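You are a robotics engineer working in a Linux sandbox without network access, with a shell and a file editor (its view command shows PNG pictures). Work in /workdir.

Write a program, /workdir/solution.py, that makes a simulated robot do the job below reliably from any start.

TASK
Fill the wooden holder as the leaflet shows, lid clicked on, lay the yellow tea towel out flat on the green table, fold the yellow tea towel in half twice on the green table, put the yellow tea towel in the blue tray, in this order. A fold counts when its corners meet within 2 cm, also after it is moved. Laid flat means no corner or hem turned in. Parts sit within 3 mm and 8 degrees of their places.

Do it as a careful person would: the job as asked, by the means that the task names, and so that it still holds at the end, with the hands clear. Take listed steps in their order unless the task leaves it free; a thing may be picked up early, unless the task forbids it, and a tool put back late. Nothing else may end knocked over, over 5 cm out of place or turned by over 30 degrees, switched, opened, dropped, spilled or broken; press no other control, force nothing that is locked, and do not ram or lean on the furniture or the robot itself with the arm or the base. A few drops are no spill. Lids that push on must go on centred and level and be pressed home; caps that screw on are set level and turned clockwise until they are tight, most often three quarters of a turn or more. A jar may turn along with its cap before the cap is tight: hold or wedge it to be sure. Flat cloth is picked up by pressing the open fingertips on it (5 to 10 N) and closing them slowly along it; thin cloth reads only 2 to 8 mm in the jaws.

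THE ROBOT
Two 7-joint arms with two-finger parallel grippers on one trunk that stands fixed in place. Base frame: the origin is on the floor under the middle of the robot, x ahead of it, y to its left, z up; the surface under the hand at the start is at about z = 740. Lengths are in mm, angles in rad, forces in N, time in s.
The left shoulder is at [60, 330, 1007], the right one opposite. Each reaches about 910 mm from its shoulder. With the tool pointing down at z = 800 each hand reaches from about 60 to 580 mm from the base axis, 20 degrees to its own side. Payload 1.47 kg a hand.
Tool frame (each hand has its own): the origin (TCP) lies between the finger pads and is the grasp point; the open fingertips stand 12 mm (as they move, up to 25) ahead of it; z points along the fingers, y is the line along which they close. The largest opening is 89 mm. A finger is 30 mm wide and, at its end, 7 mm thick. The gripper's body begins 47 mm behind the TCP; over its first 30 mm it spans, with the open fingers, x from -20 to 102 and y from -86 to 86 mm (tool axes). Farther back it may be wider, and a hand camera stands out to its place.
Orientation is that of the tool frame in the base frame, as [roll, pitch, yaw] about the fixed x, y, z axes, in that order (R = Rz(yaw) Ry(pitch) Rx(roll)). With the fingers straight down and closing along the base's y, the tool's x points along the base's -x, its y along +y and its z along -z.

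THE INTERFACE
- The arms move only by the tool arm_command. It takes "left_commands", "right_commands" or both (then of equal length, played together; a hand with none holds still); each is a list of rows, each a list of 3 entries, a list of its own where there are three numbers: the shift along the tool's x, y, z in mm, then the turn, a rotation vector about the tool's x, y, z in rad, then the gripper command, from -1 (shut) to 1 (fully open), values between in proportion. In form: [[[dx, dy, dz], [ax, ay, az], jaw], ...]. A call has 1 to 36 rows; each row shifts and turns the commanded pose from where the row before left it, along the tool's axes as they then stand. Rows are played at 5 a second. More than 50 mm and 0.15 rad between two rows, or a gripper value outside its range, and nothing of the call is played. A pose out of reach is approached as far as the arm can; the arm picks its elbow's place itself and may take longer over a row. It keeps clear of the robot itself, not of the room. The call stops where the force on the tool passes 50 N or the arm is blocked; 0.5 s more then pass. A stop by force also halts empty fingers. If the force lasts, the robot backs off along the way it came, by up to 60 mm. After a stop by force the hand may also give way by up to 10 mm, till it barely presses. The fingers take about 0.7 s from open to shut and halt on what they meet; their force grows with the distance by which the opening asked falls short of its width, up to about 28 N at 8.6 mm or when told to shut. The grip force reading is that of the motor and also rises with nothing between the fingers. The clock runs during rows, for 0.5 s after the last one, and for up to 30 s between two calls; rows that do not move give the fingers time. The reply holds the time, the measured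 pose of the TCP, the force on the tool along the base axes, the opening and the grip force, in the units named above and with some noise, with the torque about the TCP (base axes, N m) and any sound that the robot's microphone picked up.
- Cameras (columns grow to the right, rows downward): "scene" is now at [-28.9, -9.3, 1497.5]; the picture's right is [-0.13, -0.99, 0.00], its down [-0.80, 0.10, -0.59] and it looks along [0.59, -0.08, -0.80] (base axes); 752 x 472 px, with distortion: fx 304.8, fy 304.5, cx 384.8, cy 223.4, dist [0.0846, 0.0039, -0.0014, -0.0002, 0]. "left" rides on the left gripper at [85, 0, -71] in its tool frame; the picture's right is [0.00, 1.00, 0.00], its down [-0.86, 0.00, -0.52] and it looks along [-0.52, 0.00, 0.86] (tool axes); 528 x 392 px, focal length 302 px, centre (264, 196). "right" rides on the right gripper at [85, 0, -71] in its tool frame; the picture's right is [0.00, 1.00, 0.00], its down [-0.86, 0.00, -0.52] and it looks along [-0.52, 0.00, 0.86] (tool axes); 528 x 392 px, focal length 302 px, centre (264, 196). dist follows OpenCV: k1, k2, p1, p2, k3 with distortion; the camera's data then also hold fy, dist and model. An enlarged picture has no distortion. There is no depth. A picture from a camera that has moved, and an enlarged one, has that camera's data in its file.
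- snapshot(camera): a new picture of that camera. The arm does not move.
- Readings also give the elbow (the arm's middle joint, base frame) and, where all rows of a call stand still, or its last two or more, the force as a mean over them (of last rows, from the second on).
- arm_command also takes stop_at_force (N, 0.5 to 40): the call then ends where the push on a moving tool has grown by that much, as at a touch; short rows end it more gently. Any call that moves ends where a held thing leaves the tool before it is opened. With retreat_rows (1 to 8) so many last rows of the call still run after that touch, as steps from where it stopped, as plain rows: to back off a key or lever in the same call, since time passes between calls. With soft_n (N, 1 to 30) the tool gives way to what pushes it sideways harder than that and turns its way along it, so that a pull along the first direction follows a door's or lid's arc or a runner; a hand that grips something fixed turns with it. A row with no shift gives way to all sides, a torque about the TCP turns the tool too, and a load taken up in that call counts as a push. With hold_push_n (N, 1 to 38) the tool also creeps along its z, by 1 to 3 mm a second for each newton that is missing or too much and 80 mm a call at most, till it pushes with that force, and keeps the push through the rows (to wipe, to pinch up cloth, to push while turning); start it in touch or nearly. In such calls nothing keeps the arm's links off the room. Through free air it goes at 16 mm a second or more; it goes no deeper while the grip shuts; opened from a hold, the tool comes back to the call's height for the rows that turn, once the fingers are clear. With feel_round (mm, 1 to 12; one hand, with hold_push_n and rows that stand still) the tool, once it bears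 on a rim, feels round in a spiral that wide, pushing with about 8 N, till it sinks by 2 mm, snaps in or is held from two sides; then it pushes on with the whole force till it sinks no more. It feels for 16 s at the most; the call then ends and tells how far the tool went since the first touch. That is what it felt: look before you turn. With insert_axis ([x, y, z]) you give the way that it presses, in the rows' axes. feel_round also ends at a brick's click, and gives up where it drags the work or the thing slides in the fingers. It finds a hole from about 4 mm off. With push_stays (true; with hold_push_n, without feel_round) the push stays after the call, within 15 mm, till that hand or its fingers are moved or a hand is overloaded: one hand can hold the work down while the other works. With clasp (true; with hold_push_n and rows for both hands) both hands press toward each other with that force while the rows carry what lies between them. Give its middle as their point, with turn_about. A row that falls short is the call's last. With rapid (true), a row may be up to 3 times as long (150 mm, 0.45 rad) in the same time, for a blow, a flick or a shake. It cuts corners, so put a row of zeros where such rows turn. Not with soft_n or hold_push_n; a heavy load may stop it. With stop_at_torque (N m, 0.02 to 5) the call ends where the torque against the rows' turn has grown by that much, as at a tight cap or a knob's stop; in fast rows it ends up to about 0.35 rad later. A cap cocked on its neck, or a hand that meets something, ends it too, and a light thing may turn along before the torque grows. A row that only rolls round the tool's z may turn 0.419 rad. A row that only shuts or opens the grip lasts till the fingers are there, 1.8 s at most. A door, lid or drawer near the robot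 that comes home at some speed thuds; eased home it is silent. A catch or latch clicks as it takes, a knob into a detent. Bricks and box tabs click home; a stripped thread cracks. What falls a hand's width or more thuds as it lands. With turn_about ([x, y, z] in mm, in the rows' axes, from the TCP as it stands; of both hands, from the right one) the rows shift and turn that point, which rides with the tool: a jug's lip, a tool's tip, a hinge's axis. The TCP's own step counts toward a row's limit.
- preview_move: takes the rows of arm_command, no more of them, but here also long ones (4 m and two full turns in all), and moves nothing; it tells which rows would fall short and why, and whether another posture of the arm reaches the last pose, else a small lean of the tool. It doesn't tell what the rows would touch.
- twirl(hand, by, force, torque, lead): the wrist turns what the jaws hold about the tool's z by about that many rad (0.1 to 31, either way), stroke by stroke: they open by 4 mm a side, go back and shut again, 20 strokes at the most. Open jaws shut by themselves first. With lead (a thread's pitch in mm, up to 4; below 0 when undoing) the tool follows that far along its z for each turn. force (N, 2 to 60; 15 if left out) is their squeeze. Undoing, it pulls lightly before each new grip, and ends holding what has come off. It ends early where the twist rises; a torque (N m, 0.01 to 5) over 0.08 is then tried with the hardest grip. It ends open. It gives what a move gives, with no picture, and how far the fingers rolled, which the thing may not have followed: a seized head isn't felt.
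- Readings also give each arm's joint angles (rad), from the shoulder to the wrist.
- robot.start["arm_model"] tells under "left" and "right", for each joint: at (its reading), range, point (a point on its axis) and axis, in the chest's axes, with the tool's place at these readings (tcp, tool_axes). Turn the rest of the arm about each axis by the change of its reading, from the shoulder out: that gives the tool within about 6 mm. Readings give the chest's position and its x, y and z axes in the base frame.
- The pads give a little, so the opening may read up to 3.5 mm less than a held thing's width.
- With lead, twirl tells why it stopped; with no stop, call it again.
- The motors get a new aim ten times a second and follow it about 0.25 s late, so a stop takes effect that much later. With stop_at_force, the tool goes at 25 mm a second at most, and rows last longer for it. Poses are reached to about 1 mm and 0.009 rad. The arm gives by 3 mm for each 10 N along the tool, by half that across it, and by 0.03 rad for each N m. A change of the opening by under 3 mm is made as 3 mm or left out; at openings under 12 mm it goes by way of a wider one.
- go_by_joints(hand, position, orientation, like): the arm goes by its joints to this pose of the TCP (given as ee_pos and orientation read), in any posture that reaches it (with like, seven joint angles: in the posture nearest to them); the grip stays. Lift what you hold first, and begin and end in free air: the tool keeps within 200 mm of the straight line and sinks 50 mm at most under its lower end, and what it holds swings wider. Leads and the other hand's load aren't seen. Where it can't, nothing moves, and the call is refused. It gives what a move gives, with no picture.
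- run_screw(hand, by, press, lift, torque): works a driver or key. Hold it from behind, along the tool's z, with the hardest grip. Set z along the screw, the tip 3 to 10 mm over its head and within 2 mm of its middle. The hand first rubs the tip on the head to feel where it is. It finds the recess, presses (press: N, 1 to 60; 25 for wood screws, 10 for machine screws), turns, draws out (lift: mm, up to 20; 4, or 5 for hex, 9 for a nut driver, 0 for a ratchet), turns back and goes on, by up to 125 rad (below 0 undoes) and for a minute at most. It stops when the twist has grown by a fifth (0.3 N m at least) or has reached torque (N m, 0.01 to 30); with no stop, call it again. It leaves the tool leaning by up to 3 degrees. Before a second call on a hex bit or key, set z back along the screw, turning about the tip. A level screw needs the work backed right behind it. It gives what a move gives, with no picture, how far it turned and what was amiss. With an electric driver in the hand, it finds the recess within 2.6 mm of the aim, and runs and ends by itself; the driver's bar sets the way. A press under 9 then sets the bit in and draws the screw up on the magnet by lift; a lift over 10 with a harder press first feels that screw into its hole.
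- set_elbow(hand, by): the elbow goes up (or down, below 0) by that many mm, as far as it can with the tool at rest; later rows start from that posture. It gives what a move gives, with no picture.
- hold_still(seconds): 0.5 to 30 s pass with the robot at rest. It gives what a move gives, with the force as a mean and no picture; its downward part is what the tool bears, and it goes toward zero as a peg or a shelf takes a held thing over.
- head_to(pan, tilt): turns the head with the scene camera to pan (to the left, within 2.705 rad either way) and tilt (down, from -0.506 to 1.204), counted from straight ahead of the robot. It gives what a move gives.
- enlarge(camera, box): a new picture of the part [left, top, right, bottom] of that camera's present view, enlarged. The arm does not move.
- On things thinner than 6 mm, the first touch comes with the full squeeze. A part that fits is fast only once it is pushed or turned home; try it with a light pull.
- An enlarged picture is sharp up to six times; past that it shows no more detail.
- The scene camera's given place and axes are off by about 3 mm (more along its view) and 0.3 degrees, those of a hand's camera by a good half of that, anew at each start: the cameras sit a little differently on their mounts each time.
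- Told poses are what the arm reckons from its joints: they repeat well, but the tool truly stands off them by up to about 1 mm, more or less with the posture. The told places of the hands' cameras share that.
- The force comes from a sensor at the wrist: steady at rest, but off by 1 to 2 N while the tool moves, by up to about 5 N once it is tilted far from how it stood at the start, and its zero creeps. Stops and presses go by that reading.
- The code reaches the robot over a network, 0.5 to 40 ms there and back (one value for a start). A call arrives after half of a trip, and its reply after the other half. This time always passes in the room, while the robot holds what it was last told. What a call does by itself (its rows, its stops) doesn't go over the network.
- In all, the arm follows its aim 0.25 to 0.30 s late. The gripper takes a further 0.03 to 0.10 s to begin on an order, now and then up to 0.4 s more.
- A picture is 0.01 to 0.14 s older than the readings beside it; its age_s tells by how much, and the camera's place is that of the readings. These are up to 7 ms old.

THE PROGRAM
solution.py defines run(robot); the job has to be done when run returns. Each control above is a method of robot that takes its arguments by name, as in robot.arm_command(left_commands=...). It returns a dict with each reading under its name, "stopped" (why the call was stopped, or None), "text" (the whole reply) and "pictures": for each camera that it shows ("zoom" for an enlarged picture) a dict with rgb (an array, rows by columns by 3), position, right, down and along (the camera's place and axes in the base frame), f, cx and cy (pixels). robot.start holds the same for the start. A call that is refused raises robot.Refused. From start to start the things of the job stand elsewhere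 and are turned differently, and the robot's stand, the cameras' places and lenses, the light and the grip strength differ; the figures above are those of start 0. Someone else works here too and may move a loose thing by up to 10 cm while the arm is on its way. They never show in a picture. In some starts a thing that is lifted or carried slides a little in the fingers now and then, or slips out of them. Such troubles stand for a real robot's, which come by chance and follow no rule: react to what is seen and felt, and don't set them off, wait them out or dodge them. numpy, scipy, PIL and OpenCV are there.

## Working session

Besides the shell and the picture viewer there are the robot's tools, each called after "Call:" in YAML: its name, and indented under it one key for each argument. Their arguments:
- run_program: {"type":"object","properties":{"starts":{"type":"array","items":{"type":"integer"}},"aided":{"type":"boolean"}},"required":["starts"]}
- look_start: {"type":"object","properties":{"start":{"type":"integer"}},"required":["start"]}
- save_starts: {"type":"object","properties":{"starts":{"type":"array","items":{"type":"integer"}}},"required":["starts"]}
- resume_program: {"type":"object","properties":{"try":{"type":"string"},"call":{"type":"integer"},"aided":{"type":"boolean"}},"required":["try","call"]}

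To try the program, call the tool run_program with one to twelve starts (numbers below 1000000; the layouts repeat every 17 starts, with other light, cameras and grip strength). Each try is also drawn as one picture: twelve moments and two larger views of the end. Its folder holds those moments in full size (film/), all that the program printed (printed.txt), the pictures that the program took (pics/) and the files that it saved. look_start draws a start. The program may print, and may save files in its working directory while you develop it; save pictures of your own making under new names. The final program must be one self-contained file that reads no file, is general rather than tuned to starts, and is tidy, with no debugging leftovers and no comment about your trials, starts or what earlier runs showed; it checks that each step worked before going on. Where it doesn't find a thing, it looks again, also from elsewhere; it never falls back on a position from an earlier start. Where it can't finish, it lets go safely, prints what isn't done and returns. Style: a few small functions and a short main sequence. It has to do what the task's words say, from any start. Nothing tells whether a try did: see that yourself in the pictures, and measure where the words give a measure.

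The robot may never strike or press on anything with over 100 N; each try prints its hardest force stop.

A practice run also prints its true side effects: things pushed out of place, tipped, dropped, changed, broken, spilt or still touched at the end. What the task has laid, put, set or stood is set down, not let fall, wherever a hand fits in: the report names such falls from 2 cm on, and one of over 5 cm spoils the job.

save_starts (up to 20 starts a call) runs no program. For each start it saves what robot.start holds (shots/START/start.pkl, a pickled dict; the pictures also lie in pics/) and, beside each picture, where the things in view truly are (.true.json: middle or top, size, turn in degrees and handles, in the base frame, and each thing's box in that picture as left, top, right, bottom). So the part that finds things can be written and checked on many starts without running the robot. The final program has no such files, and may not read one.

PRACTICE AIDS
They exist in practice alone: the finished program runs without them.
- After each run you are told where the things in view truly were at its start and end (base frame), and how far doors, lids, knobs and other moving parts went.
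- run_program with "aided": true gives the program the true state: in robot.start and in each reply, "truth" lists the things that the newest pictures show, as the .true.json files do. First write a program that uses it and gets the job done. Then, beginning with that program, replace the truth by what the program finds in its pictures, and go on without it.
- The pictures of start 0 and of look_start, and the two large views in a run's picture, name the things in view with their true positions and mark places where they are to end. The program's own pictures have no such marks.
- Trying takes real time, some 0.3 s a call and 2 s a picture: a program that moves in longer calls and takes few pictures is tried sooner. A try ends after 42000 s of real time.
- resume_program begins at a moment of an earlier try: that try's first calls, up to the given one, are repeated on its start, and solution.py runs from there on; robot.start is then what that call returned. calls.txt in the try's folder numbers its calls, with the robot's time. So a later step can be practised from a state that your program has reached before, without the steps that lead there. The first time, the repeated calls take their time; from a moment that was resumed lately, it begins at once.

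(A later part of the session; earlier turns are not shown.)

View /workdir/view/a.png

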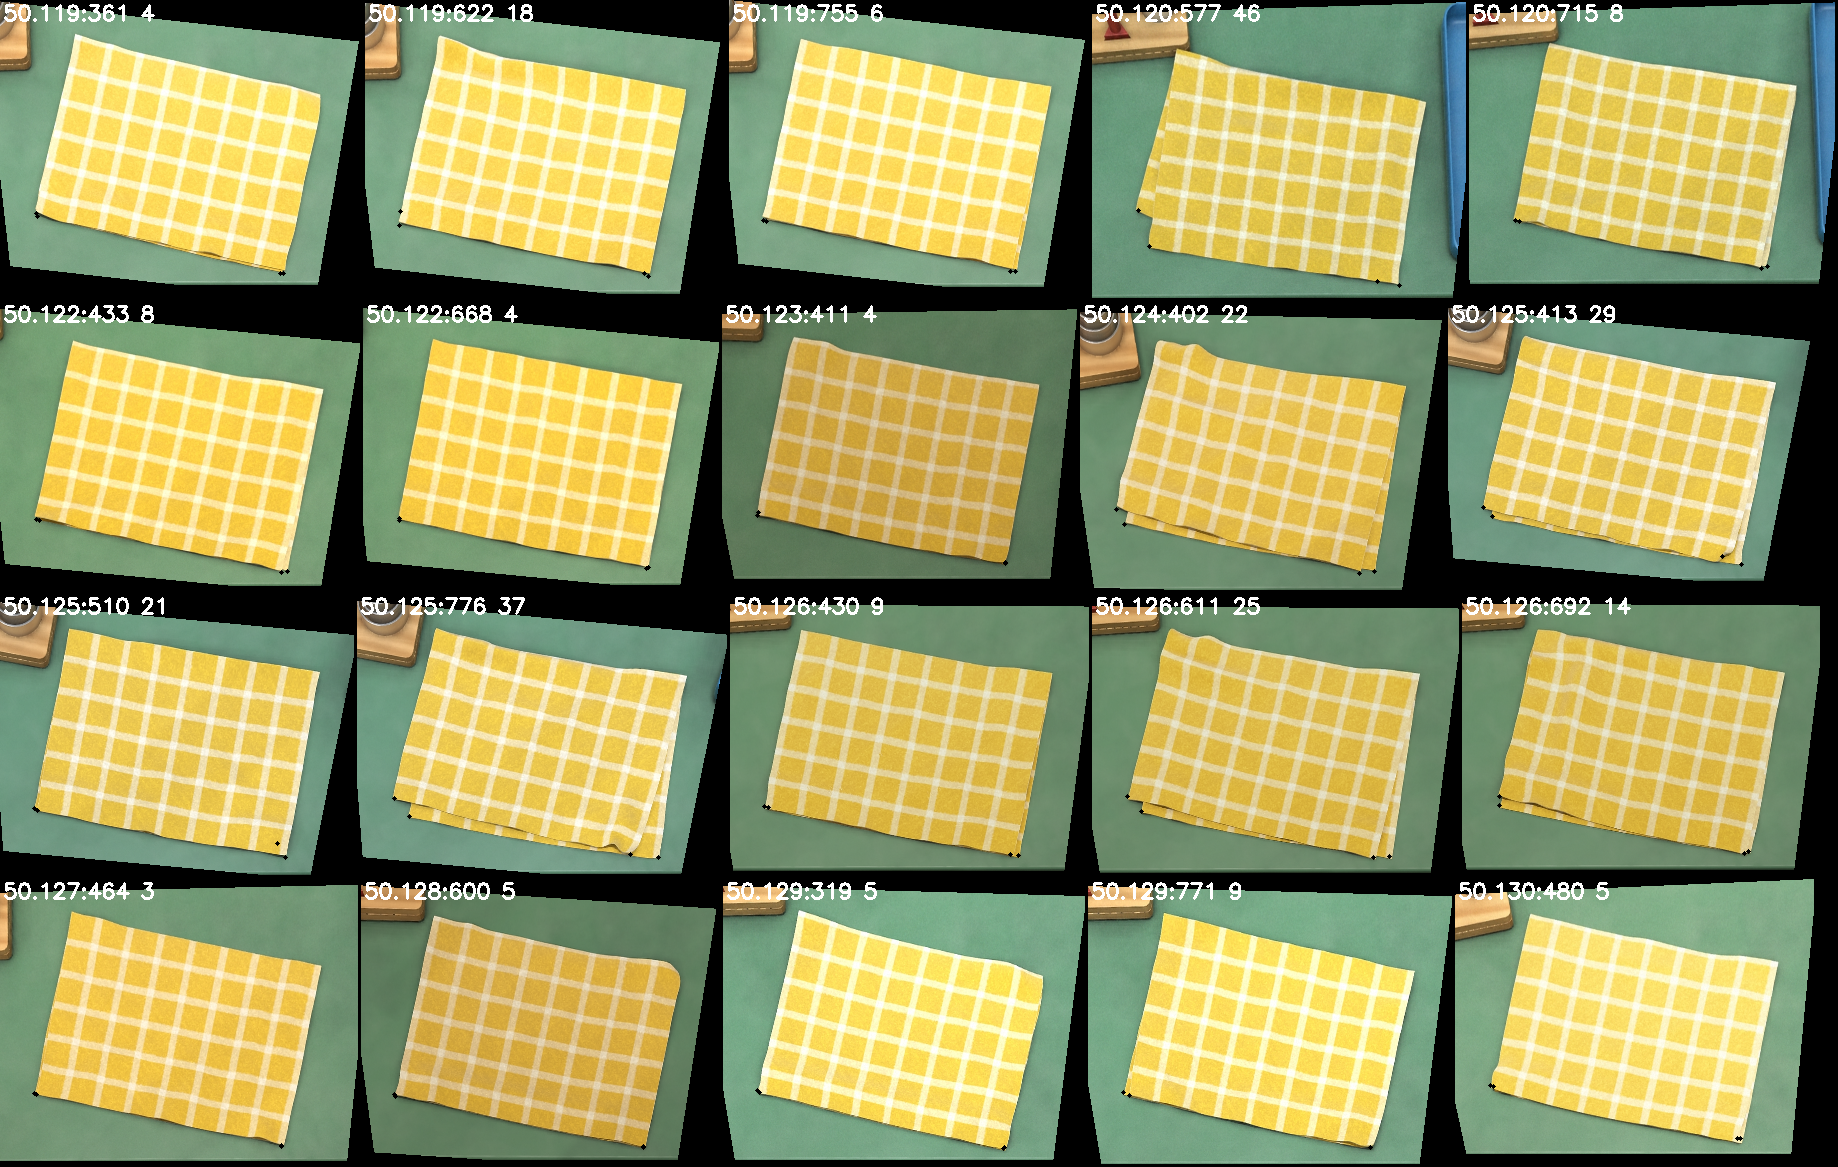

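View /workdir/view/m.png

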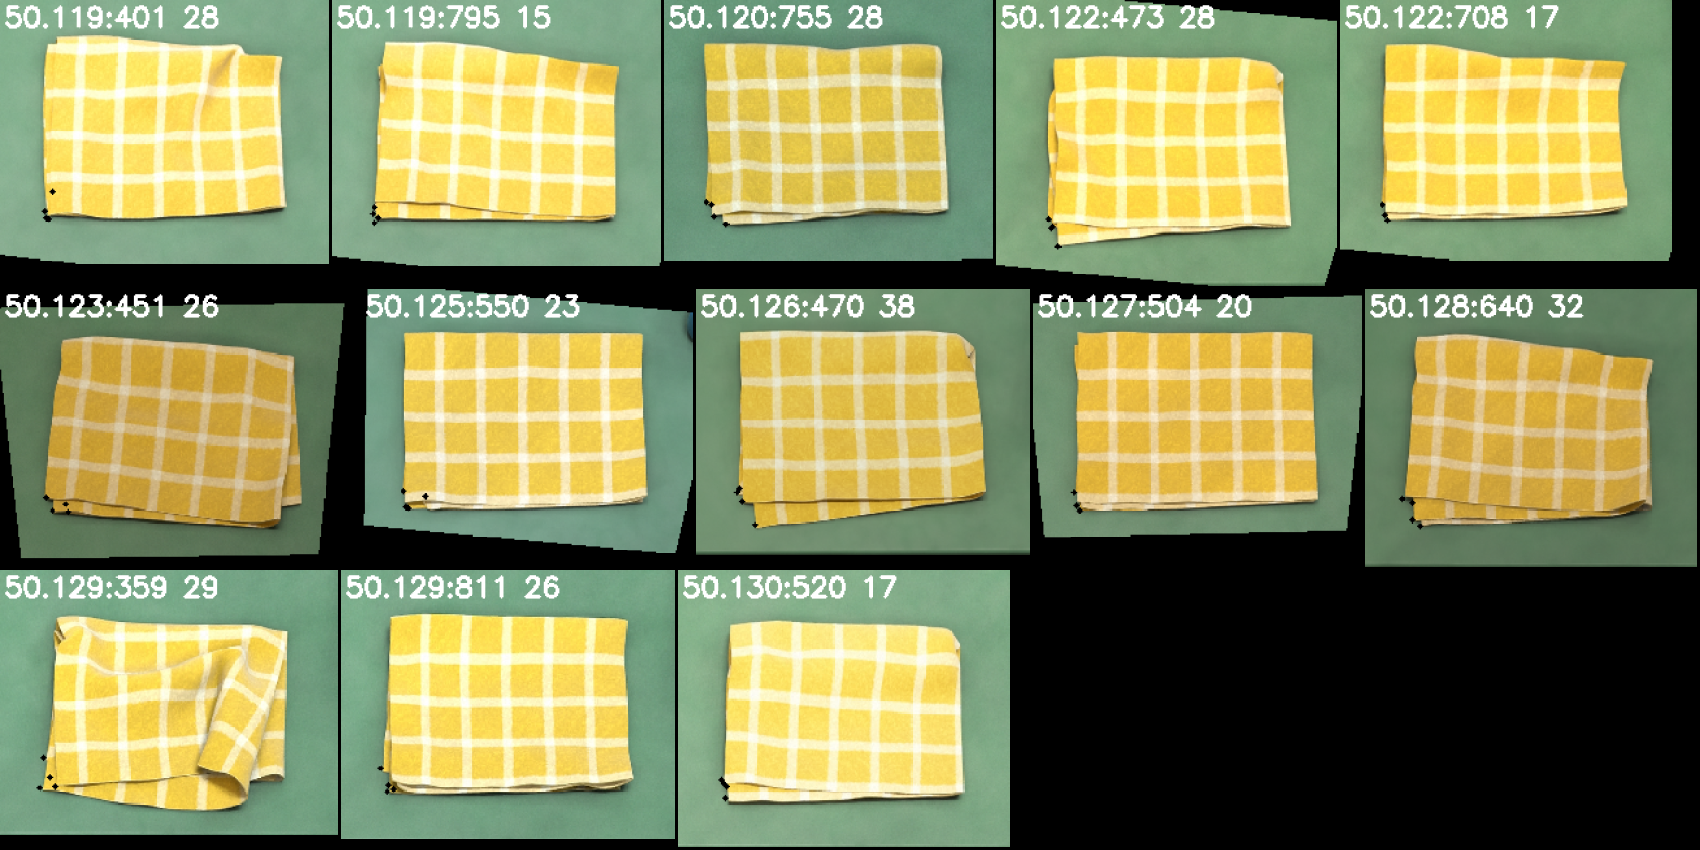

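```bash
cd /workdir/runs; cat > /workdir/dev/m40.py <<'EOF'
import re,glob,sys,numpy as np
np.set_printoptions(suppress=True,linewidth=200)
for f in sorted(sum([glob.glob(f'/workdir/runs/{p}*/notes.txt') for p in sys.argv[1:]],[])):
    on=False
    for l in open(f):
        if 'STAGE 2' in l: on=True; print(f.split('/')[-2],l.split()[0])
        if not on: continue
        m=re.search(r'\[\[.*?\]\]',l)
        if 'PINCHED' in l: print('     ',l.split('] ',1)[1].strip()[:90])
        if m and any(k in l for k in ('cone','draped','folded ','FOLD2')):
            C=np.array(eval(m[0]),float); D=np.linalg.norm(C[:,None]-C,axis=-1)
            if 'cone' in l: 
                o=np.argsort(C[:,1]); u=np.array([np.sin(.2),np.cos(.2)])
                print('      cone',l.split()[3], (C[o,:2]@u).round(), o)
            elif 'draped' in l: print('      draped z',C[:,2]-C[:,2].min(),'y',C[:,1]-C[:,1].min(),'x',C[:,0]-C[:,0].min())
            else: print('     ',l.split()[2],'x',C[:,0]-C[:,0].min(),'y',C[:,1]-C[:,1].min(),'gap',D.max().round())
        if 'RIDGE' in l: print('     ',l.split('] ',1)[1].strip()[:90])
        if 'FOLD2' in l: on=False
EOF
python3 /workdir/dev/m40.py 050 | grep -v "folded x"
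```

```text
050_start119 [361
      PINCHED right 78 14 8 ok [6.7] [-0.21  0.    0.  ]
      cone right [ -6.  -3. 301. 305.] [2 1 3 0]
      PINCHED left 78 14 8 ok [4.5] [-0.21  0.25 -0.06]
      cone left [ 27.  30. 255. 271.] [2 1 3 0]
      RIDGE left true [-112.  117.  121.  -96.] w 4.5 6.7
      draped z [ 3.  0.  0. 22.] y [ 8. 10.  5.  0.] x [11.  2.  0. 15.]
      FOLD2 x [ 8.  1.  0. 27.] y [7. 6. 4. 0.] gap 28.0
050_start119 [755
      PINCHED right 78 14 8 ok [6.7] [-0.2  0.   0. ]
      cone right [-10.  -6. 302. 305.] [2 1 3 0]
      PINCHED left 78 14 8 ok [4.5] [-0.2   0.24 -0.05]
      cone left [ 29.  47. 270. 272.] [2 1 3 0]
      RIDGE left true [-119.   97.  115. -117.] w 4.5 6.7
      draped z [ 4. 16.  0.  0.] y [ 6.  7. 12.  0.] x [21.  0.  7. 19.]
      FOLD2 x [ 9. 15.  0.  5.] y [5. 4. 3. 0.] gap 15.0
050_start120 [715
      PINCHED right 78 14 8 ok [3.6] [-0.16  0.01  0.  ]
      cone right [-47. -42. 263. 268.] [0 3 1 2]
      PINCHED left 78 14 8 ok [4.3] [-0.17  0.24 -0.04]
      cone left [-14.  -7. 223. 223.] [0 3 1 2]
      RIDGE left true [ 128. -102. -102.  121.] w 4.3 3.6
      draped z [ 0. 20. 21. 17.] y [10. 23. 29.  0.] x [18.  9. 16.  0.]
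      FOLD2 x [ 0. 19. 21.  8.] y [ 0. 13. 18. 11.] gap 28.0
050_start122 [433
      PINCHED right 78 14 8 ok [4.5] [-0.21  0.    0.01]
      cone right [-32. -25. 280. 284.] [0 3 1 2]
      PINCHED left 78 14 8 ok [3.8] [-0.22  0.24 -0.06]
      cone left [ -2.  12. 247. 247.] [0 3 1 2]
      RIDGE left true [ 124. -117. -116.  111.] w 3.8 4.5
      draped z [ 0. 13. 20. 25.] y [ 5. 13. 14.  0.] x [ 1.  5. 22.  0.]
      FOLD2 x [ 0. 18. 26. 19.] y [0. 6. 9. 5.] gap 28.0
050_start122 [668
      PINCHED right 78 14 8 ok [7.0] [-0.19 -0.   -0.  ]
      cone right [-34. -32. 278. 278.] [3 0 1 2]
      PINCHED left 78 14 8 ok [4.8] [-0.19  0.25 -0.05]
      cone left [  0.   2. 227. 241.] [3 0 1 2]
      RIDGE left true [ 115. -102. -115.  117.] w 4.8 7.0
      draped z [ 7. 14.  0.  2.] y [ 0. 12.  9.  6.] x [ 0. 23. 23. 15.]
      FOLD2 x [ 5. 16.  1.  0.] y [3. 6. 0. 1.] gap 17.0
050_start123 [411
      PINCHED right 78 14 8 ok [8.1] [-0.2   0.01  0.  ]
      cone right [ -3.  -2. 308. 309.] [1 2 0 3]
      PINCHED left 78 14 8 ok [5.2] [-0.2   0.25 -0.05]
      cone left [ 36.  46. 272. 274.] [1 2 3 0]
      RIDGE left true [-117.  110.  101. -115.] w 5.2 8.1
      draped z [ 0.  3. 17.  7.] y [ 7. 21. 32.  0.] x [ 6.  8.  0. 26.]
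      FOLD2 x [ 0.  1. 14.  7.] y [ 0. 15. 22.  3.] gap 26.0
050_start125 [510
      PINCHED right 78 14 8 ok [5.2] [-0.19 -0.   -0.  ]
      cone right [-89. -74. 220. 223.] [0 3 1 2]
      PINCHED left 78 14 8 ok [6.0] [-0.19  0.24 -0.05]
      cone left [-55. -43. 174. 184.] [0 3 1 2]
      RIDGE left true [ 117. -103. -113.  105.] w 6.0 5.2
      draped z [ 4. 15.  0. 12.] y [15. 20. 14.  0.] x [ 1. 10.  5.  0.]
      FOLD2 x [ 2. 16.  0. 12.] y [19. 21. 17.  0.] gap 23.0
050_start126 [430
      PINCHED right 78 14 8 ok [4.0] [-0.19  0.    0.01]
      cone right [-46. -38. 267. 271.] [2 1 3 0]
      PINCHED left 78 14 8 ok [4.4] [-0.19  0.25 -0.05]
      cone left [-23.  -9. 222. 232.] [2 1 3 0]
      RIDGE left true [-113.  118.  134. -104.] w 4.4 4.0
      draped z [28. 29.  0. 33.] y [12. 14.  0. 14.] x [29.  0. 21. 25.]
      FOLD2 x [32. 23.  0. 35.] y [17. 12.  0. 15.] gap 38.0
050_start127 [464
      PINCHED right 78 14 8 ok [4.4] [-0.2  0.   0. ]
      cone right [-25. -25. 281. 283.] [0 3 1 2]
      PINCHED left 78 14 8 ok [6.0] [-0.2   0.25 -0.05]
      cone left [  6.   7. 233. 249.] [0 3 1 2]
      RIDGE left true [ 118. -102. -117.  118.] w 6.0 4.4
      draped z [ 9. 19.  0.  4.] y [4. 6. 3. 0.] x [ 0. 12. 13.  1.]
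      FOLD2 x [ 5. 18.  0.  0.] y [4. 7. 2. 0.] gap 20.0
050_start128 [600
      PINCHED right 78 14 8 ok [8.4] [-0.21 -0.    0.  ]
      cone right [-19. -18. 294. 296.] [2 1 3 0]
      PINCHED left 78 14 8 ok [4.0] [-0.21  0.24 -0.05]
      cone left [ 24.  28. 259. 274.] [1 2 3 0]
      RIDGE left true [-136.  110.  102. -120.] w 4.0 8.4
      draped z [ 0.  8. 29. 20.] y [ 0. 12. 20.  7.] x [ 2.  6.  0. 13.]
      FOLD2 x [ 0.  6. 26. 22.] y [ 0.  7. 17.  7.] gap 32.0
050_start129 [319
      PINCHED right 78 14 8 ok [7.5] [-0.22  0.    0.  ]
      cone right [ -4.  -3. 308. 311.] [2 1 3 0]
      PINCHED left 78 14 8 ok [5.2] [-0.22  0.24 -0.06]
      cone left [ 32.  33. 254. 260.] [1 2 3 0]
      RIDGE left true [-101.  121.  120.  -95.] w 5.2 7.5
      draped z [ 6.  0. 10. 24.] y [0. 8. 5. 9.] x [ 9. 21.  0. 21.]
      FOLD2 x [ 9.  0.  1. 28.] y [ 4. 14.  0. 11.] gap 29.0
050_start129 [771
      PINCHED right 78 14 8 ok [4.3] [-0.22  0.   -0.01]
      cone right [  0.   1. 301. 310.] [0 3 1 2]
      PINCHED left 78 14 8 ok [4.9] [-0.23  0.24 -0.06]
      cone left [ 36.  36. 260. 276.] [0 3 1 2]
      RIDGE left true [ 115.  -99. -115.  113.] w 4.9 4.3
      draped z [ 9. 24.  0.  2.] y [ 3. 12.  8.  0.] x [ 0. 30. 19. 12.]
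      FOLD2 x [ 6. 22.  0.  2.] y [ 6. 13.  7.  0.] gap 26.0
050_start130 [480
      PINCHED right 78 14 8 ok [4.3] [-0.22  0.    0.  ]
      cone right [ -2.   1. 310. 312.] [0 3 1 2]
      PINCHED left 78 14 8 ok [4.3] [-0.21  0.25 -0.05]
      cone left [ 27.  48. 270. 272.] [0 3 1 2]
      RIDGE left true [ 119. -115. -119.   98.] w 4.3 4.3
      draped z [ 0.  3.  3. 16.] y [5. 0. 3. 9.] x [ 0. 31. 54.  4.]
      FOLD2 x [ 0. 11. 14. 17.] y [1. 0. 2. 5.] gap 17.0
```

```bash
cd /workdir/runs; for f in $(grep -l "RIDGE" 0[0-3]*/notes.txt 04[01]*/notes.txt); do echo "== ${f%/*} $(grep -h VARIANT $f | cut -c1-120)"; grep -B1 "RIDGE" $f | grep -v "^--" | sed 's/^\[[0-9]* [0-9]*s\] //' | cut -c1-110 | paste - - | head -6; done 2>/dev/null | head -120; ls /workdir/runs | tr '\n' ' ' | sed 's/_start/:/g' | cut -c1-2500
```

```text
== 033_start55 
PINCHED left+right 66 14 8 ok [2.8, 2.1, 'T', -0.09, 0.06] 10.5 [4.3, 4.0] [4.3, 4.0] [-0.22  0.24 -0.05] [-0.	RIDGE g66u14 seen [119.  119.5] [122.  120.5] true [ 116. -116. -116.  117.] w 4.3 4.0
PINCHED left+right 78 14 8 ok [3.1, 2.3, 'T', -0.15, 0.02] 6.1 [4.8, 4.0] [4.8, 4.0] [-0.23  0.24 -0.06] [-0.2	RIDGE g78u14 seen [118.  120.5] [105. 102.] true [ 118. -119. -119.  119.] w 4.8 4.0
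PINCHED left+right 78 14 8 ok [3.0, 2.7, 'T', 0.07, -0.1] 9.4 [6.0, 12.0] [6.0, 12.0] [-0.24  0.24 -0.06] [-0.	RIDGE real seen [118.5 122. ] [111. 122.] true [ 118. -117. -118.  118.] w 6.0 12.0
== 033_start58 
PINCHED left+right 78 14 8 ok [2.6, 2.7, 'T', -0.1, 0.08] 10.0 [4.9, 4.6] [4.9, 4.6] [-0.2   0.25 -0.05] [-0.2	RIDGE g78u14 seen [122.5 133.5] [118.5 116. ] true [ 120. -122. -132.  115.] w 4.9 4.6
PINCHED left+right 54 0 8 ok [3.0, 2.4, 'T', -0.18, 0.02] 8.9 [4.2, 5.7] [4.2, 5.3] [-0.22  0.24 -0.05] [-0.22	RIDGE g54u0 seen [118. 130.] [119.  130.5] true [ 113. -113. -122.  112.] w 4.2 5.3
PINCHED left+right 66 14 8 ok [2.4, 2.5, 'T', -0.18, 0.03] 11.1 [4.6, 4.9] [4.6, 4.9] [-0.18  0.25 -0.04] [-0.	RIDGE g66u14 seen [121.5 133. ] [119. 117.] true [ 118. -121. -131.  115.] w 4.6 4.9
PINCHED left+right 54 14 8 ok [2.0, 2.3, 'T', -0.22, 0.03] 6.2 [8.4, 6.5] [8.0, 4.9] [-0.21  0.24 -0.05] [-0.2	RIDGE g54u14 seen [135. 137.] [119.5 133. ] true [ 135. -119. -133.  131.] w 8.0 4.9
PINCHED left+right 78 24 8 ok [2.7, 2.5, 'T', -0.03, 0.02] 5.9 [8.4, 12.2] [8.4, 12.2] [-0.1   0.25 -0.02] [-0	RIDGE g78u24 seen [120. 134.] [105. 121.] true [ 120. -112. -132.  116.] w 8.4 12.2
PINCHED left+right 78 14 8 ok [2.8, 3.0, 'T', -0.14, -0.05] 7.1 [12.5, 12.5] [12.5, 12.5] [-0.07  0.25 -0.02] 	RIDGE real seen [124. 132.] [107. 120.] true [ 124. -114. -130.  119.] w 12.5 12.5
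== 033_start60 
PINCHED right+left 66 14 8 ok [2.6, 2.7, 'T', 0.06, -0.03] 10.6 [4.8, 3.6] [4.3, 3.6] [0.17 0.25 0.04] [0.17 0	RIDGE g66u14 seen [127.5 121. ] [133. 118.] true [ 119. -116. -119.  106.] w 4.3 3.6
PINCHED right+left 78 14 8 ok [2.7, 3.0, 'T', -0.01, 0.02] 10.1 [5.3, 7.2] [5.3, 6.0] [0.13 0.25 0.03] [0.13 0	RIDGE g78u14 seen [122. 113.] [126.5 102.5] true [ 116. -101. -112.  102.] w 5.3 6.0
PINCHED right+left 54 14 8 ok [2.7, 2.6, 'T', 0.01, 0.03] 6.8 [4.3, 4.8] [4.3, 4.3] [0.16 0.25 0.04] [0.16 0. 	RIDGE g54u14 seen [106.5 100. ] [121.5  85. ] true [  95.  -81. -101.   82.] w 4.3 4.3
PINCHED right+left 78 0 8 ok [2.4, 3.0, 'T', 0.12, -0.04] 2.9 [4.8, 7.9] [4.3, 6.0] [0.19 0.25 0.05] [0.19 0. 	RIDGE g78u0 seen [105.5  98.5] [102.   76.5] true [  99.  -86. -100.   85.] w 4.3 6.0
PINCHED right+left 78 24 8 ok [3.1, 2.6, 'T', 0.04, -0.0] 9.2 [11.5, 7.2] [11.5, 6.5] [0.17 0.25 0.04] [0.17 0	RIDGE g78u24 seen [126.5 118. ] [129.  102.5] true [ 119. -108. -117.  106.] w 11.5 6.5
PINCHED right+left 78 14 8 ok [3.5, 2.9, 'T', -0.01, 0.01] 5.1 [4.8, 4.3] [4.8, 4.3] [0.19 0.25 0.05] [0.19 0.	RIDGE real seen [122.5 111. ] [119.5 117.5] true [ 115.  -95. -105.  102.] w 4.8 4.3
== 034_start68 
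PINCHED left+right 78 14 8 ok [6.0, 6.8] [5.5, 6.8] [-0.22  0.25 -0.05] [-0.22 -0.   -0.  ]	RIDGE left seen [117.5 120. ] [118.5 126.5] true [-116.  119.  116. -116.] w 5.5 6.8
== 039_start85 
PINCHED left+right 78 14 8 ok [3.5, 4.1] [3.5, 4.1] [-0.25  0.25 -0.07] [-0.25 -0.   -0.  ]	RIDGE left seen [135.5 123.5] [121.  119.5] true [-119.  122.  136. -116.] w 3.5 4.1
== 039_start88 
PINCHED left+right 78 14 8 ok [6.4, 4.3] [4.3, 4.3] [-0.21  0.24 -0.05] [-0.22  0.    0.  ]	RIDGE left seen [118.5 108. ] [121.5 119.5] true [ 117. -103. -107.  115.] w 4.3 4.3
== 039_start92 
PINCHED right+left 78 14 8 ok [3.7, 4.8] [3.7, 4.8] [0.2  0.25 0.05] [ 0.2 -0.  -0. ]	RIDGE right seen [122.5 118.5] [126.  125.5] true [-120.  116.  114. -117.] w 3.7 4.8
== 039_start97 
PINCHED left+right 78 14 8 ok [7.4, 3.5] [6.6, 3.5] [-0.21  0.25 -0.05] [-0.21 -0.    0.  ]	RIDGE left seen [124.  119.5] [120.5 121. ] true [ 118. -103. -114.  116.] w 6.6 3.5
002:1 003:1 004:14 005:1 005:12 005:5 005:8 006:0 006:5 006:9 007:0 007:12 007:9 008:0 008:1 008:12 008:13 008:14 008:3 008:5 008:8 009:0 009:1 009:10 009:11 009:13 009:14 009:2 009:3 009:4 009:6 009:7 009:9 010:0 010:1 010:10 010:13 010:3 010:4 010:6 010:7 010:9 011:9 012:9 013:9 014:9 015:9 016:9 017:9 018:9 019:9 020:9 021:9 022:9 023:9 024:9 025:9 026:17 026:18 026:19 026:20 026:21 026:22 026:24 026:25 026:27 026:29 026:31 026:33 027:9 028:9 029:34 029:35 029:36 029:37 029:38 029:39 029:40 029:41 029:44 029:46 029:47 029:50 030:9 031:9 032:9 033:51 033:52 033:53 033:54 033:55 033:56 033:57 033:58 033:59 033:60 033:61 033:62 034:68 034:69 034:71 034:72 034:74 034:77 034:78 034:80 034:81 034:82 034:83 034:84 035:71 036:80 037:71 038:71 039:100 039:85 039:86 039:87 039:88 039:89 039:91 039:92 039:93 039:94 039:97 039:98 040:92 041:92 042:102 042:103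 042:104 042:106 042:108 042:110 042:111 042:112 042:114 042:115 042:117 042:118 043:104 044:104 045:104 046:104 047:104 048:104 049:111 050:119 050:120 050:121 050:122 050:123 050:124 050:125 050:126 050:127 050:128 050:129 050:130 
```

```bash
cd /workdir; wc -l dev/*.py | tail -60; cat dev/full.sh; cat dev/main.py; cat dev/dbg.py
```

```text
    34 dev/kin.py
    16 dev/lint.py
    29 dev/m1.py
    43 dev/m10.py
     9 dev/m11.py
    23 dev/m12.py
    31 dev/m13.py
     8 dev/m14.py
    10 dev/m15.py
    17 dev/m16.py
    19 dev/m17.py
    17 dev/m18.py
    11 dev/m19.py
    51 dev/m2.py
    19 dev/m20.py
    19 dev/m21.py
     6 dev/m22.py
    22 dev/m23.py
    14 dev/m24.py
    17 dev/m25.py
    29 dev/m26.py
    23 dev/m27.py
    20 dev/m28.py
    18 dev/m29.py
    20 dev/m3.py
    15 dev/m30.py
    20 dev/m31.py
    18 dev/m32.py
    18 dev/m33.py
    24 dev/m34.py
    11 dev/m35.py
    19 dev/m36.py
     8 dev/m37.py
    12 dev/m38.py
    10 dev/m39.py
    36 dev/m4.py
    18 dev/m40.py
    10 dev/m5.py
     9 dev/m6.py
     5 dev/m7.py
    15 dev/m8.py
    28 dev/m9.py
    28 dev/main.py
    38 dev/mock.py
    16 dev/mont.py
    36 dev/off.py
   266 dev/parts.py
   260 dev/parts0.py
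   571 dev/towel.py
   324 dev/towel0.py
   369 dev/towel1.py
   382 dev/towel2.py
   450 dev/towel3.py
   515 dev/towel4.py
   511 dev/towel5.py
   525 dev/towel6.py
   573 dev/towel7.py
   585 dev/towel8.py
   581 dev/towel9.py
  9697 total
cd /workdir/dev; cat base.py fit.py parts.py holder.py cloth.py towel.py dbg.py main.py > ../solution.py; echo "LIMIT = $1" >> ../solution.py; python3 -m py_compile ../solution.py


# ---------------------------------------------------------------- the job

STEPS = ["fill the holder", "lay the towel out flat", "fold it once", "fold it again", "put it in the tray"]


def run(robot):
    robot = Tap(robot)
    rig, towel = Rig(robot), None
    try:
        rig.clear_hands()
        filling = Filling(rig, rig.seek(find_table, "green table")[1])
        filling.fill()
        note("PART1 DONE real", time.time() - robot.t0, "scene error", rig.scene_error, "holder", filling.holder)
        rig.clear_hands()
        towel = Towel(rig, rig.seek(find_table, "green table")[1], filling.holder)
        TRY["limit"] = robot.t + LIMIT
        towel.tidy()
        filling.check()
        print("The holder is filled, and the towel lies folded in the tray.")
    except (Trouble, robot.Refused) as trouble:
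        note("TROUBLE", trouble)
        print(f"Stopped, as {trouble}. Not done:", ", ".join(STEPS[towel.stage + 1 if towel else 0:] or STEPS[:1]))
        if towel:
            towel.put_down()
    rig.clear_hands()
    note("real", time.time() - robot.t0)

# ---- development helpers
import pickle, time, os
np.set_printoptions(precision=2, suppress=True, linewidth=200)
TAP = None; LOG = []
class Tap:
    """Wraps the robot: keeps the truth."""
    def __init__(s, robot):
        global TAP
        TAP = s
        s._r = robot; s.start = robot.start; s.Refused = robot.Refused; s.truth = {}; s.n = 0; s.last = None; s.t0 = time.time(); s.t = 0
        s._note(robot.start)
    def _note(s, r):
        for t in r.get('truth') or []: s.truth[t['name']] = t
        s.last = r; s.t = r.get('time', s.t)
        return r
    def __getattr__(s, name):
        def f(**kw):
            r = getattr(s._r, name)(**kw); s.n += 1
            if 'sound' in r.get('text', '') or 'heard' in r.get('text', ''): note('SOUND', [l for l in r['text'].split('\n') if 'sound' in l or 'heard' in l])
            return s._note(r)
        return f
def note(*a):
    with open('notes.txt', 'a') as f:
        print(f'[{TAP.n} {TAP.t:.0f}s]', *[round(float(x), 2) if isinstance(x, (float, np.floating)) else x for x in a], file=f)
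def keep(tag, v, **kw):
    with open('log.pkl', 'ab') as f:
        pickle.dump(dict(tag=tag, n=TAP.n, **(vars(v) if v is not None else {}), **kw), f)
def show(g, tag, h):
    r = g.state
    note(f"{tag} {h[0]} {np.round(g.pose(h)[:3],1).tolist()} {np.round(g.pose(h)[3:],2).tolist()} F={r[h+'_contact_force']} w={r[h+'_grip_width']} {'STOP '+r['stopped'][:70] if r['stopped'] else ''}")
def towel_state():
    t = TAP.truth.get('yellow tea towel')
    if not t: return ()
    C = np.array(t['own_corners'])
    return (C.astype(int).tolist(), 'open', t['lies_open'], 'top', t['top_z'], 'sides', np.linalg.norm(C - np.roll(C, -1, 0), axis=1).round(), 'diag', np.linalg.norm(C[:2] - C[2:], axis=1).round())
def towel_note(tag, view, cloth):
    note(tag.upper(), 'area', round(cloth.area / 1000), cloth.lengths().round(), [round(float(c.quality), 2) for c in cloth.corners[:5]], *towel_state())
    keep(tag, view, truth=TAP.truth.get('yellow tea towel'), low=cloth.grid.low, high=cloth.grid.xy[-1, -1])
def hold_note(h):
    note('HOLD', 'hem' if h.poses else 'loose', 'same' if h.same_face else 'flip', ''.join(k[0] for k in h.cornered) or '-', h.worth,
         *[f"{k[0]}{s.quality:.1f} {s.xy.round().tolist()} {true_miss(s.xy)}" for k, s in h.spots.items()], *[p[3:] for p in (h.poses or {}).values()])
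def towel_peek(rig, tag, *a, view=None):
    v = view or rig.view('scene')
    note('  ' + tag, *a, *towel_state())
    keep('peek ' + tag, v, truth=TAP.truth.get('yellow tea towel'))
def towel_close(rig, tag, xy, *a):
    v = rig.view('scene')
    note('  ' + tag, *a, *towel_state())
    keep('close ' + tag, rig.close_view('scene', v, prism(box(340, 340) + xy[:2], TABLE, TABLE + 120)), truth=TAP.truth.get('yellow tea towel'))
def true_miss(xy):
    t = TAP.truth.get('yellow tea towel')
    return 'miss %d' % np.linalg.norm(np.array(t['own_corners'])[:, :2] - xy, axis=1).min() if t else ''
def ridge_note(t, near, tag):
    T = TAP.truth.get('yellow tea towel'); d = None
    if T:
        t.rig.view('scene'); C = np.array(TAP.truth['yellow tea towel']['own_corners'], float)
        d = (C[:, :2] - t.tips(near)[:2]) @ heading(t.edge()[3] + np.pi / 2)
    note('RIDGE', tag, 'true', None if d is None else d.round(), 'w', t.rig.width(near), t.rig.width(OTHER[near]))
def hand_close(rig, hand, tag, p):
    v = rig.view(hand); keep('hand ' + tag, v); keep('close ' + tag, rig.close_view('scene', rig.view('scene'), prism(box(400, 400) + p[:2] + [80, 0], TABLE, TABLE + 60)))
    note('  ' + tag, *towel_state())
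```

```bash
cd /workdir; cat dev/base.py
```

```text
from dataclasses import dataclass
from itertools import permutations, product

import cv2
import numpy as np
from scipy import ndimage
from scipy.optimize import least_squares
from scipy.spatial.transform import Rotation

TABLE = 740.0
SHOULDER = {"left": np.array([60.0, 330.0]), "right": np.array([60.0, -330.0])}
SIDE = {"left": 1, "right": -1}
OTHER = {"left": "right", "right": "left"}
FULL_GAP = 89.0


def finger_reach(gap):
    """How far the fingertips stand ahead of the TCP at this opening."""
    return np.interp(gap, [0, 15, 30, 50, 70, 89], [24.5, 25.2, 24.8, 22.9, 18.6, 12.3])


class Trouble(Exception):
    """A step cannot be finished."""


# ---------------------------------------------------------------- geometry

def unit(v):
    return np.asarray(v, float) / (np.linalg.norm(v) + 1e-9)


def heading(angle):
    return np.array([np.cos(angle), np.sin(angle)])


def angle_of(v):
    return np.arctan2(v[1], v[0])


def wrap(angle, period=2 * np.pi):
    return (angle + period / 2) % period - period / 2


def turned(points, angle):
    c, s = np.cos(angle), np.sin(angle)
    return np.asarray(points, float) @ np.array([[c, s], [-s, c]])


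def at_height(points, z):
    points = np.asarray(points, float)
    return np.concatenate([points, np.broadcast_to(z, points.shape[:-1])[..., None]], -1)


def pose(xy, z, turn, lean=(0, 0)):
    """A hand pose: place, heading of the camera's side, and the fingers' lean from straight down."""
    return np.array([xy[0], xy[1], z, turn, lean[0], lean[1]], float)


def frame(p):
    return (Rotation.from_rotvec([p[5], -p[4], 0]) * Rotation.from_euler("z", p[3])).as_matrix()


def pose_of(place, axes, near_turn):
    lean = -unit(axes[:2, 2]) * np.arccos(np.clip(axes[2, 2], -1, 1))
    turn = angle_of(Rotation.from_rotvec([-lean[1], lean[0], 0]).apply(axes[:, 0]))
    return pose(place, place[2], near_turn + wrap(turn - near_turn), lean)


def tool_axes(p):
    return frame(p) * [1, -1, -1]


def placed(p, points):
    return p[:3] + np.asarray(points, float) @ frame(p).T


def carried(p, old, new):
    """Where pose p comes to be when something fixed to it goes from pose old to pose new."""
    change = frame(new) @ frame(old).T
    return pose_of(new[:3] + change @ (p - old)[:3], change @ frame(p), p[3] + new[3] - old[3])


def raised(p, by):
    return p + [0, 0, by, 0, 0, 0]


def bearing(hand, xy):
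    """The heading at which the wrist is in the middle of its range."""
    return angle_of(np.asarray(xy[:2]) - SHOULDER[hand])


def in_reach(hand, p, spare=15):
    """Whether the wrist is near enough to the shoulder at this pose."""
    fingers = tool_axes(p)[:, 2]
    flange = p[:3] - 247 * fingers - at_height(SHOULDER[hand], 1007)
    along = flange @ fingers
    return np.hypot(along, np.linalg.norm(flange - along * fingers) - 76) < 645 - spare


def upright(hand, xy, z, turn=None, lean=(0, 0)):
    """A pose in reach, with the fingers as near to upright, or to the given lean, as may be."""
    outward = bearing(hand, xy)
    turn = outward if turn is None else outward + wrap(turn - outward)
    for stoop in np.arange(0, 1.0, 0.025):
        p = pose(xy, z, turn, lean + stoop * heading(outward))
        if in_reach(hand, p):
            break
    return p


def tips_at(p, place, gap):
    """The pose p shifted so that the fingertips are at the place."""
    return p + np.r_[place - placed(p, [0, 0, -finger_reach(gap)]), 0, 0, 0]


# ---------------------------------------------------------------- cameras

class View:
    """A picture with its camera."""

    def __init__(self, picture):
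        self.rgb = picture["rgb"]
        self.eye = np.array(picture["position"], float)
        axes = np.array([picture["right"], picture["down"], picture["along"]], float)
        self.axes = Rotation.from_matrix(axes).as_matrix()
        self.focal = np.array([picture["f"], picture.get("fy", picture["f"])])
        self.centre = np.array([picture["cx"], picture["cy"]]) - 0.5
        self.k1 = picture["dist"][0] if "dist" in picture else 0.0

    def pixels(self, points):
        local = (np.asarray(points, float) - self.eye) @ self.axes.T
        flat = local[..., :2] / np.maximum(local[..., 2:], 1.0)
        return self.centre + self.focal * flat * (1 + self.k1 * (flat ** 2).sum(-1, keepdims=True))

    def on_plane(self, pixels, z):
        flat = (np.asarray(pixels, float) - self.centre) / self.focal
        flat = flat / (1 + self.k1 * (flat ** 2).sum(-1, keepdims=True))
        rays = at_height(flat, 1.0) @ self.axes
        return self.eye[:2] + rays[..., :2] * (z - self.eye[2]) / rays[..., 2:]


# ---------------------------------------------------------------- the robot

class Rig:
    """The robot, moved by absolute poses and finger gaps."""

    def __init__(self, robot):
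        self.robot = robot
        self.state = robot.start
        self.gap = {hand: FULL_GAP if self.width(hand) > 80 else 0.0 for hand in SIDE}
        self.sounds, self.parked = [], set()
        self.scene_error = np.zeros(3)

    def width(self, hand):
        return self.state[hand + "_grip_width"]

    def force(self, hand):
        return np.array(self.state[hand + "_contact_force"])

    def pose(self, hand):
        place = self.state[hand + "_ee_pos"]
        axes = Rotation.from_euler("xyz", self.state[hand + "_orientation"]).as_matrix()
        wrist = bearing(hand, place) + SIDE[hand] * self.state[hand + "_joint angles"][6]
        return pose_of(place, axes * [1, -1, -1], wrist)

    def play(self, paths, **options):
        """Plays lists of (pose, gap), one entry a row; tells whether the robot stopped early."""
        rows = {}
        for hand, path in paths.items():
            last, rows[hand] = self.pose(hand), []
            for p, gap in path:
                axes = tool_axes(last)
                turn = Rotation.from_matrix(axes.T @ tool_axes(p)).as_rotvec()
                jaw = float(np.clip(2 * gap / FULL_GAP - 1, -1, 1))
                rows[hand].append([((p - last)[:3] @ axes).round(4).tolist(), turn.round(6).tolist(), jaw])
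                last = p
        for first in range(0, len(path), 36):
            commands = {hand + "_commands": rows[hand][first:first + 36] for hand in rows}
            self.state = self.robot.arm_command(**commands, **options)
            self.parked -= set(paths)
            self.sounds += [line for line in self.state["text"].splitlines() if line.startswith("heard")]
            self.gap.update({hand: paths[hand][first:first + 36][-1][1] for hand in paths})
            astray = max(np.linalg.norm((self.pose(hand) - paths[hand][first:first + 36][-1][0])[:3]) for hand in paths)
            if astray > 20 and not self.state["stopped"] and "hold_push_n" not in options:
                note("ASTRAY", astray, {h: self.pose(h) - paths[h][first:first + 36][-1][0] for h in paths}, self.state["text"].splitlines()[-1][:200])
            if self.state["stopped"] or astray > 25:
                return True
        return False

    def move(self, goals, gap=None, step=45.0, rest=0, **options):
        """Takes each hand in goals through its pose or list of poses, all hands in step."""
        legs = {hand: np.vstack([self.pose(hand), goal]) for hand, goal in goals.items()}
        paths = {hand: [] for hand in goals}
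        for spans in zip(*(np.diff(leg, axis=0) for leg in legs.values())):
            count = max(max(np.linalg.norm(s[:3]) / step, (abs(s[3]) + np.linalg.norm(s[4:])) / 0.14) for s in spans)
            count = max(1, int(np.ceil(count)))
            for (hand, path), span in zip(paths.items(), spans):
                start = path[-1] if path else legs[hand][0]
                path += [start + span * k / count for k in range(1, count + 1)]
        return self.play({hand: [(p, self.gap[hand] if gap is None else gap) for p in path + path[-1:] * rest]
                          for hand, path in paths.items()}, **options)

    def rise(self, hand, z=TABLE + 130):
        now = self.pose(hand)
        if now[2] < z - 5:
            self.move({hand: upright(hand, now, z, now[3])})

    def look(self, hand, xy, height):
        """The hand camera's view from above a place, with the fingers open."""
        self.rise(hand)
        self.move({hand: upright(hand, xy, TABLE + height)}, gap=FULL_GAP, rest=1)
        return self.view(hand)

    def park(self, hand):
        """Takes an empty hand out of the head's view of the table."""
        if hand in self.parked:
            return
        self.rise(hand)
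        goal = pose((270, 540 * SIDE[hand]), 1020, 0.8 * SIDE[hand])
        for _ in range(2):
            try:
                self.state = self.robot.go_by_joints(
                    hand=hand, position=goal[:3].tolist(), like=[-0.8, -0.6, 0, 2.5, 0, 1.25, 0],
                    orientation=Rotation.from_matrix(tool_axes(goal)).as_euler("xyz").tolist())
                break
            except self.robot.Refused:
                note("PARK refused")
                self.move({hand: [upright(hand, (400, 330 * SIDE[hand]), 1000), goal]})
        self.parked.add(hand)

    def clear_hands(self):
        """Parks the hands. The farther one goes first, since its arm may be passing over the other."""
        for hand in sorted(SIDE, key=lambda hand: -self.pose(hand)[0]):
            self.park(hand)

    def corrected(self, camera, picture):
        view = View(picture)
        view.eye -= self.scene_error * (camera == "scene")
        return view

    def view(self, camera):
        return self.corrected(camera, self.robot.snapshot(camera=camera)["pictures"][camera])

    def seek(self, find, name):
        """The head's view and what find makes of it. While that is None, the head turns and looks again."""
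        pan, tilt = self.robot.start["head pan, tilt"]
        for aside, down in [(0.4, 0), (-0.4, 0), (0, 0.2), (0, 0), (0, 0)]:
            view = self.view("scene")
            if (found := find(view)) is not None:
                return view, found
            self.state = self.robot.head_to(pan=pan + aside, tilt=min(tilt + down, 1.2))
        raise Trouble(f"the {name} is nowhere to be seen")

    def close_view(self, camera, whole, points):
        """An enlarged picture that just holds the points; whole is a present view of that camera."""
        pixels = whole.pixels(points).reshape(-1, 2)
        size = np.array(whole.rgb.shape[1::-1])
        half = size / 2 * np.clip((np.ptp(pixels, axis=0) / size).max(), 1 / 6, 1)
        middle = np.clip((pixels.min(0) + pixels.max(0)) / 2, half, size - half)
        box = [int(round(v)) for v in (*(middle - half), *(middle + half))]
        return self.corrected(camera, self.robot.enlarge(camera=camera, box=box)["pictures"]["zoom"])
```

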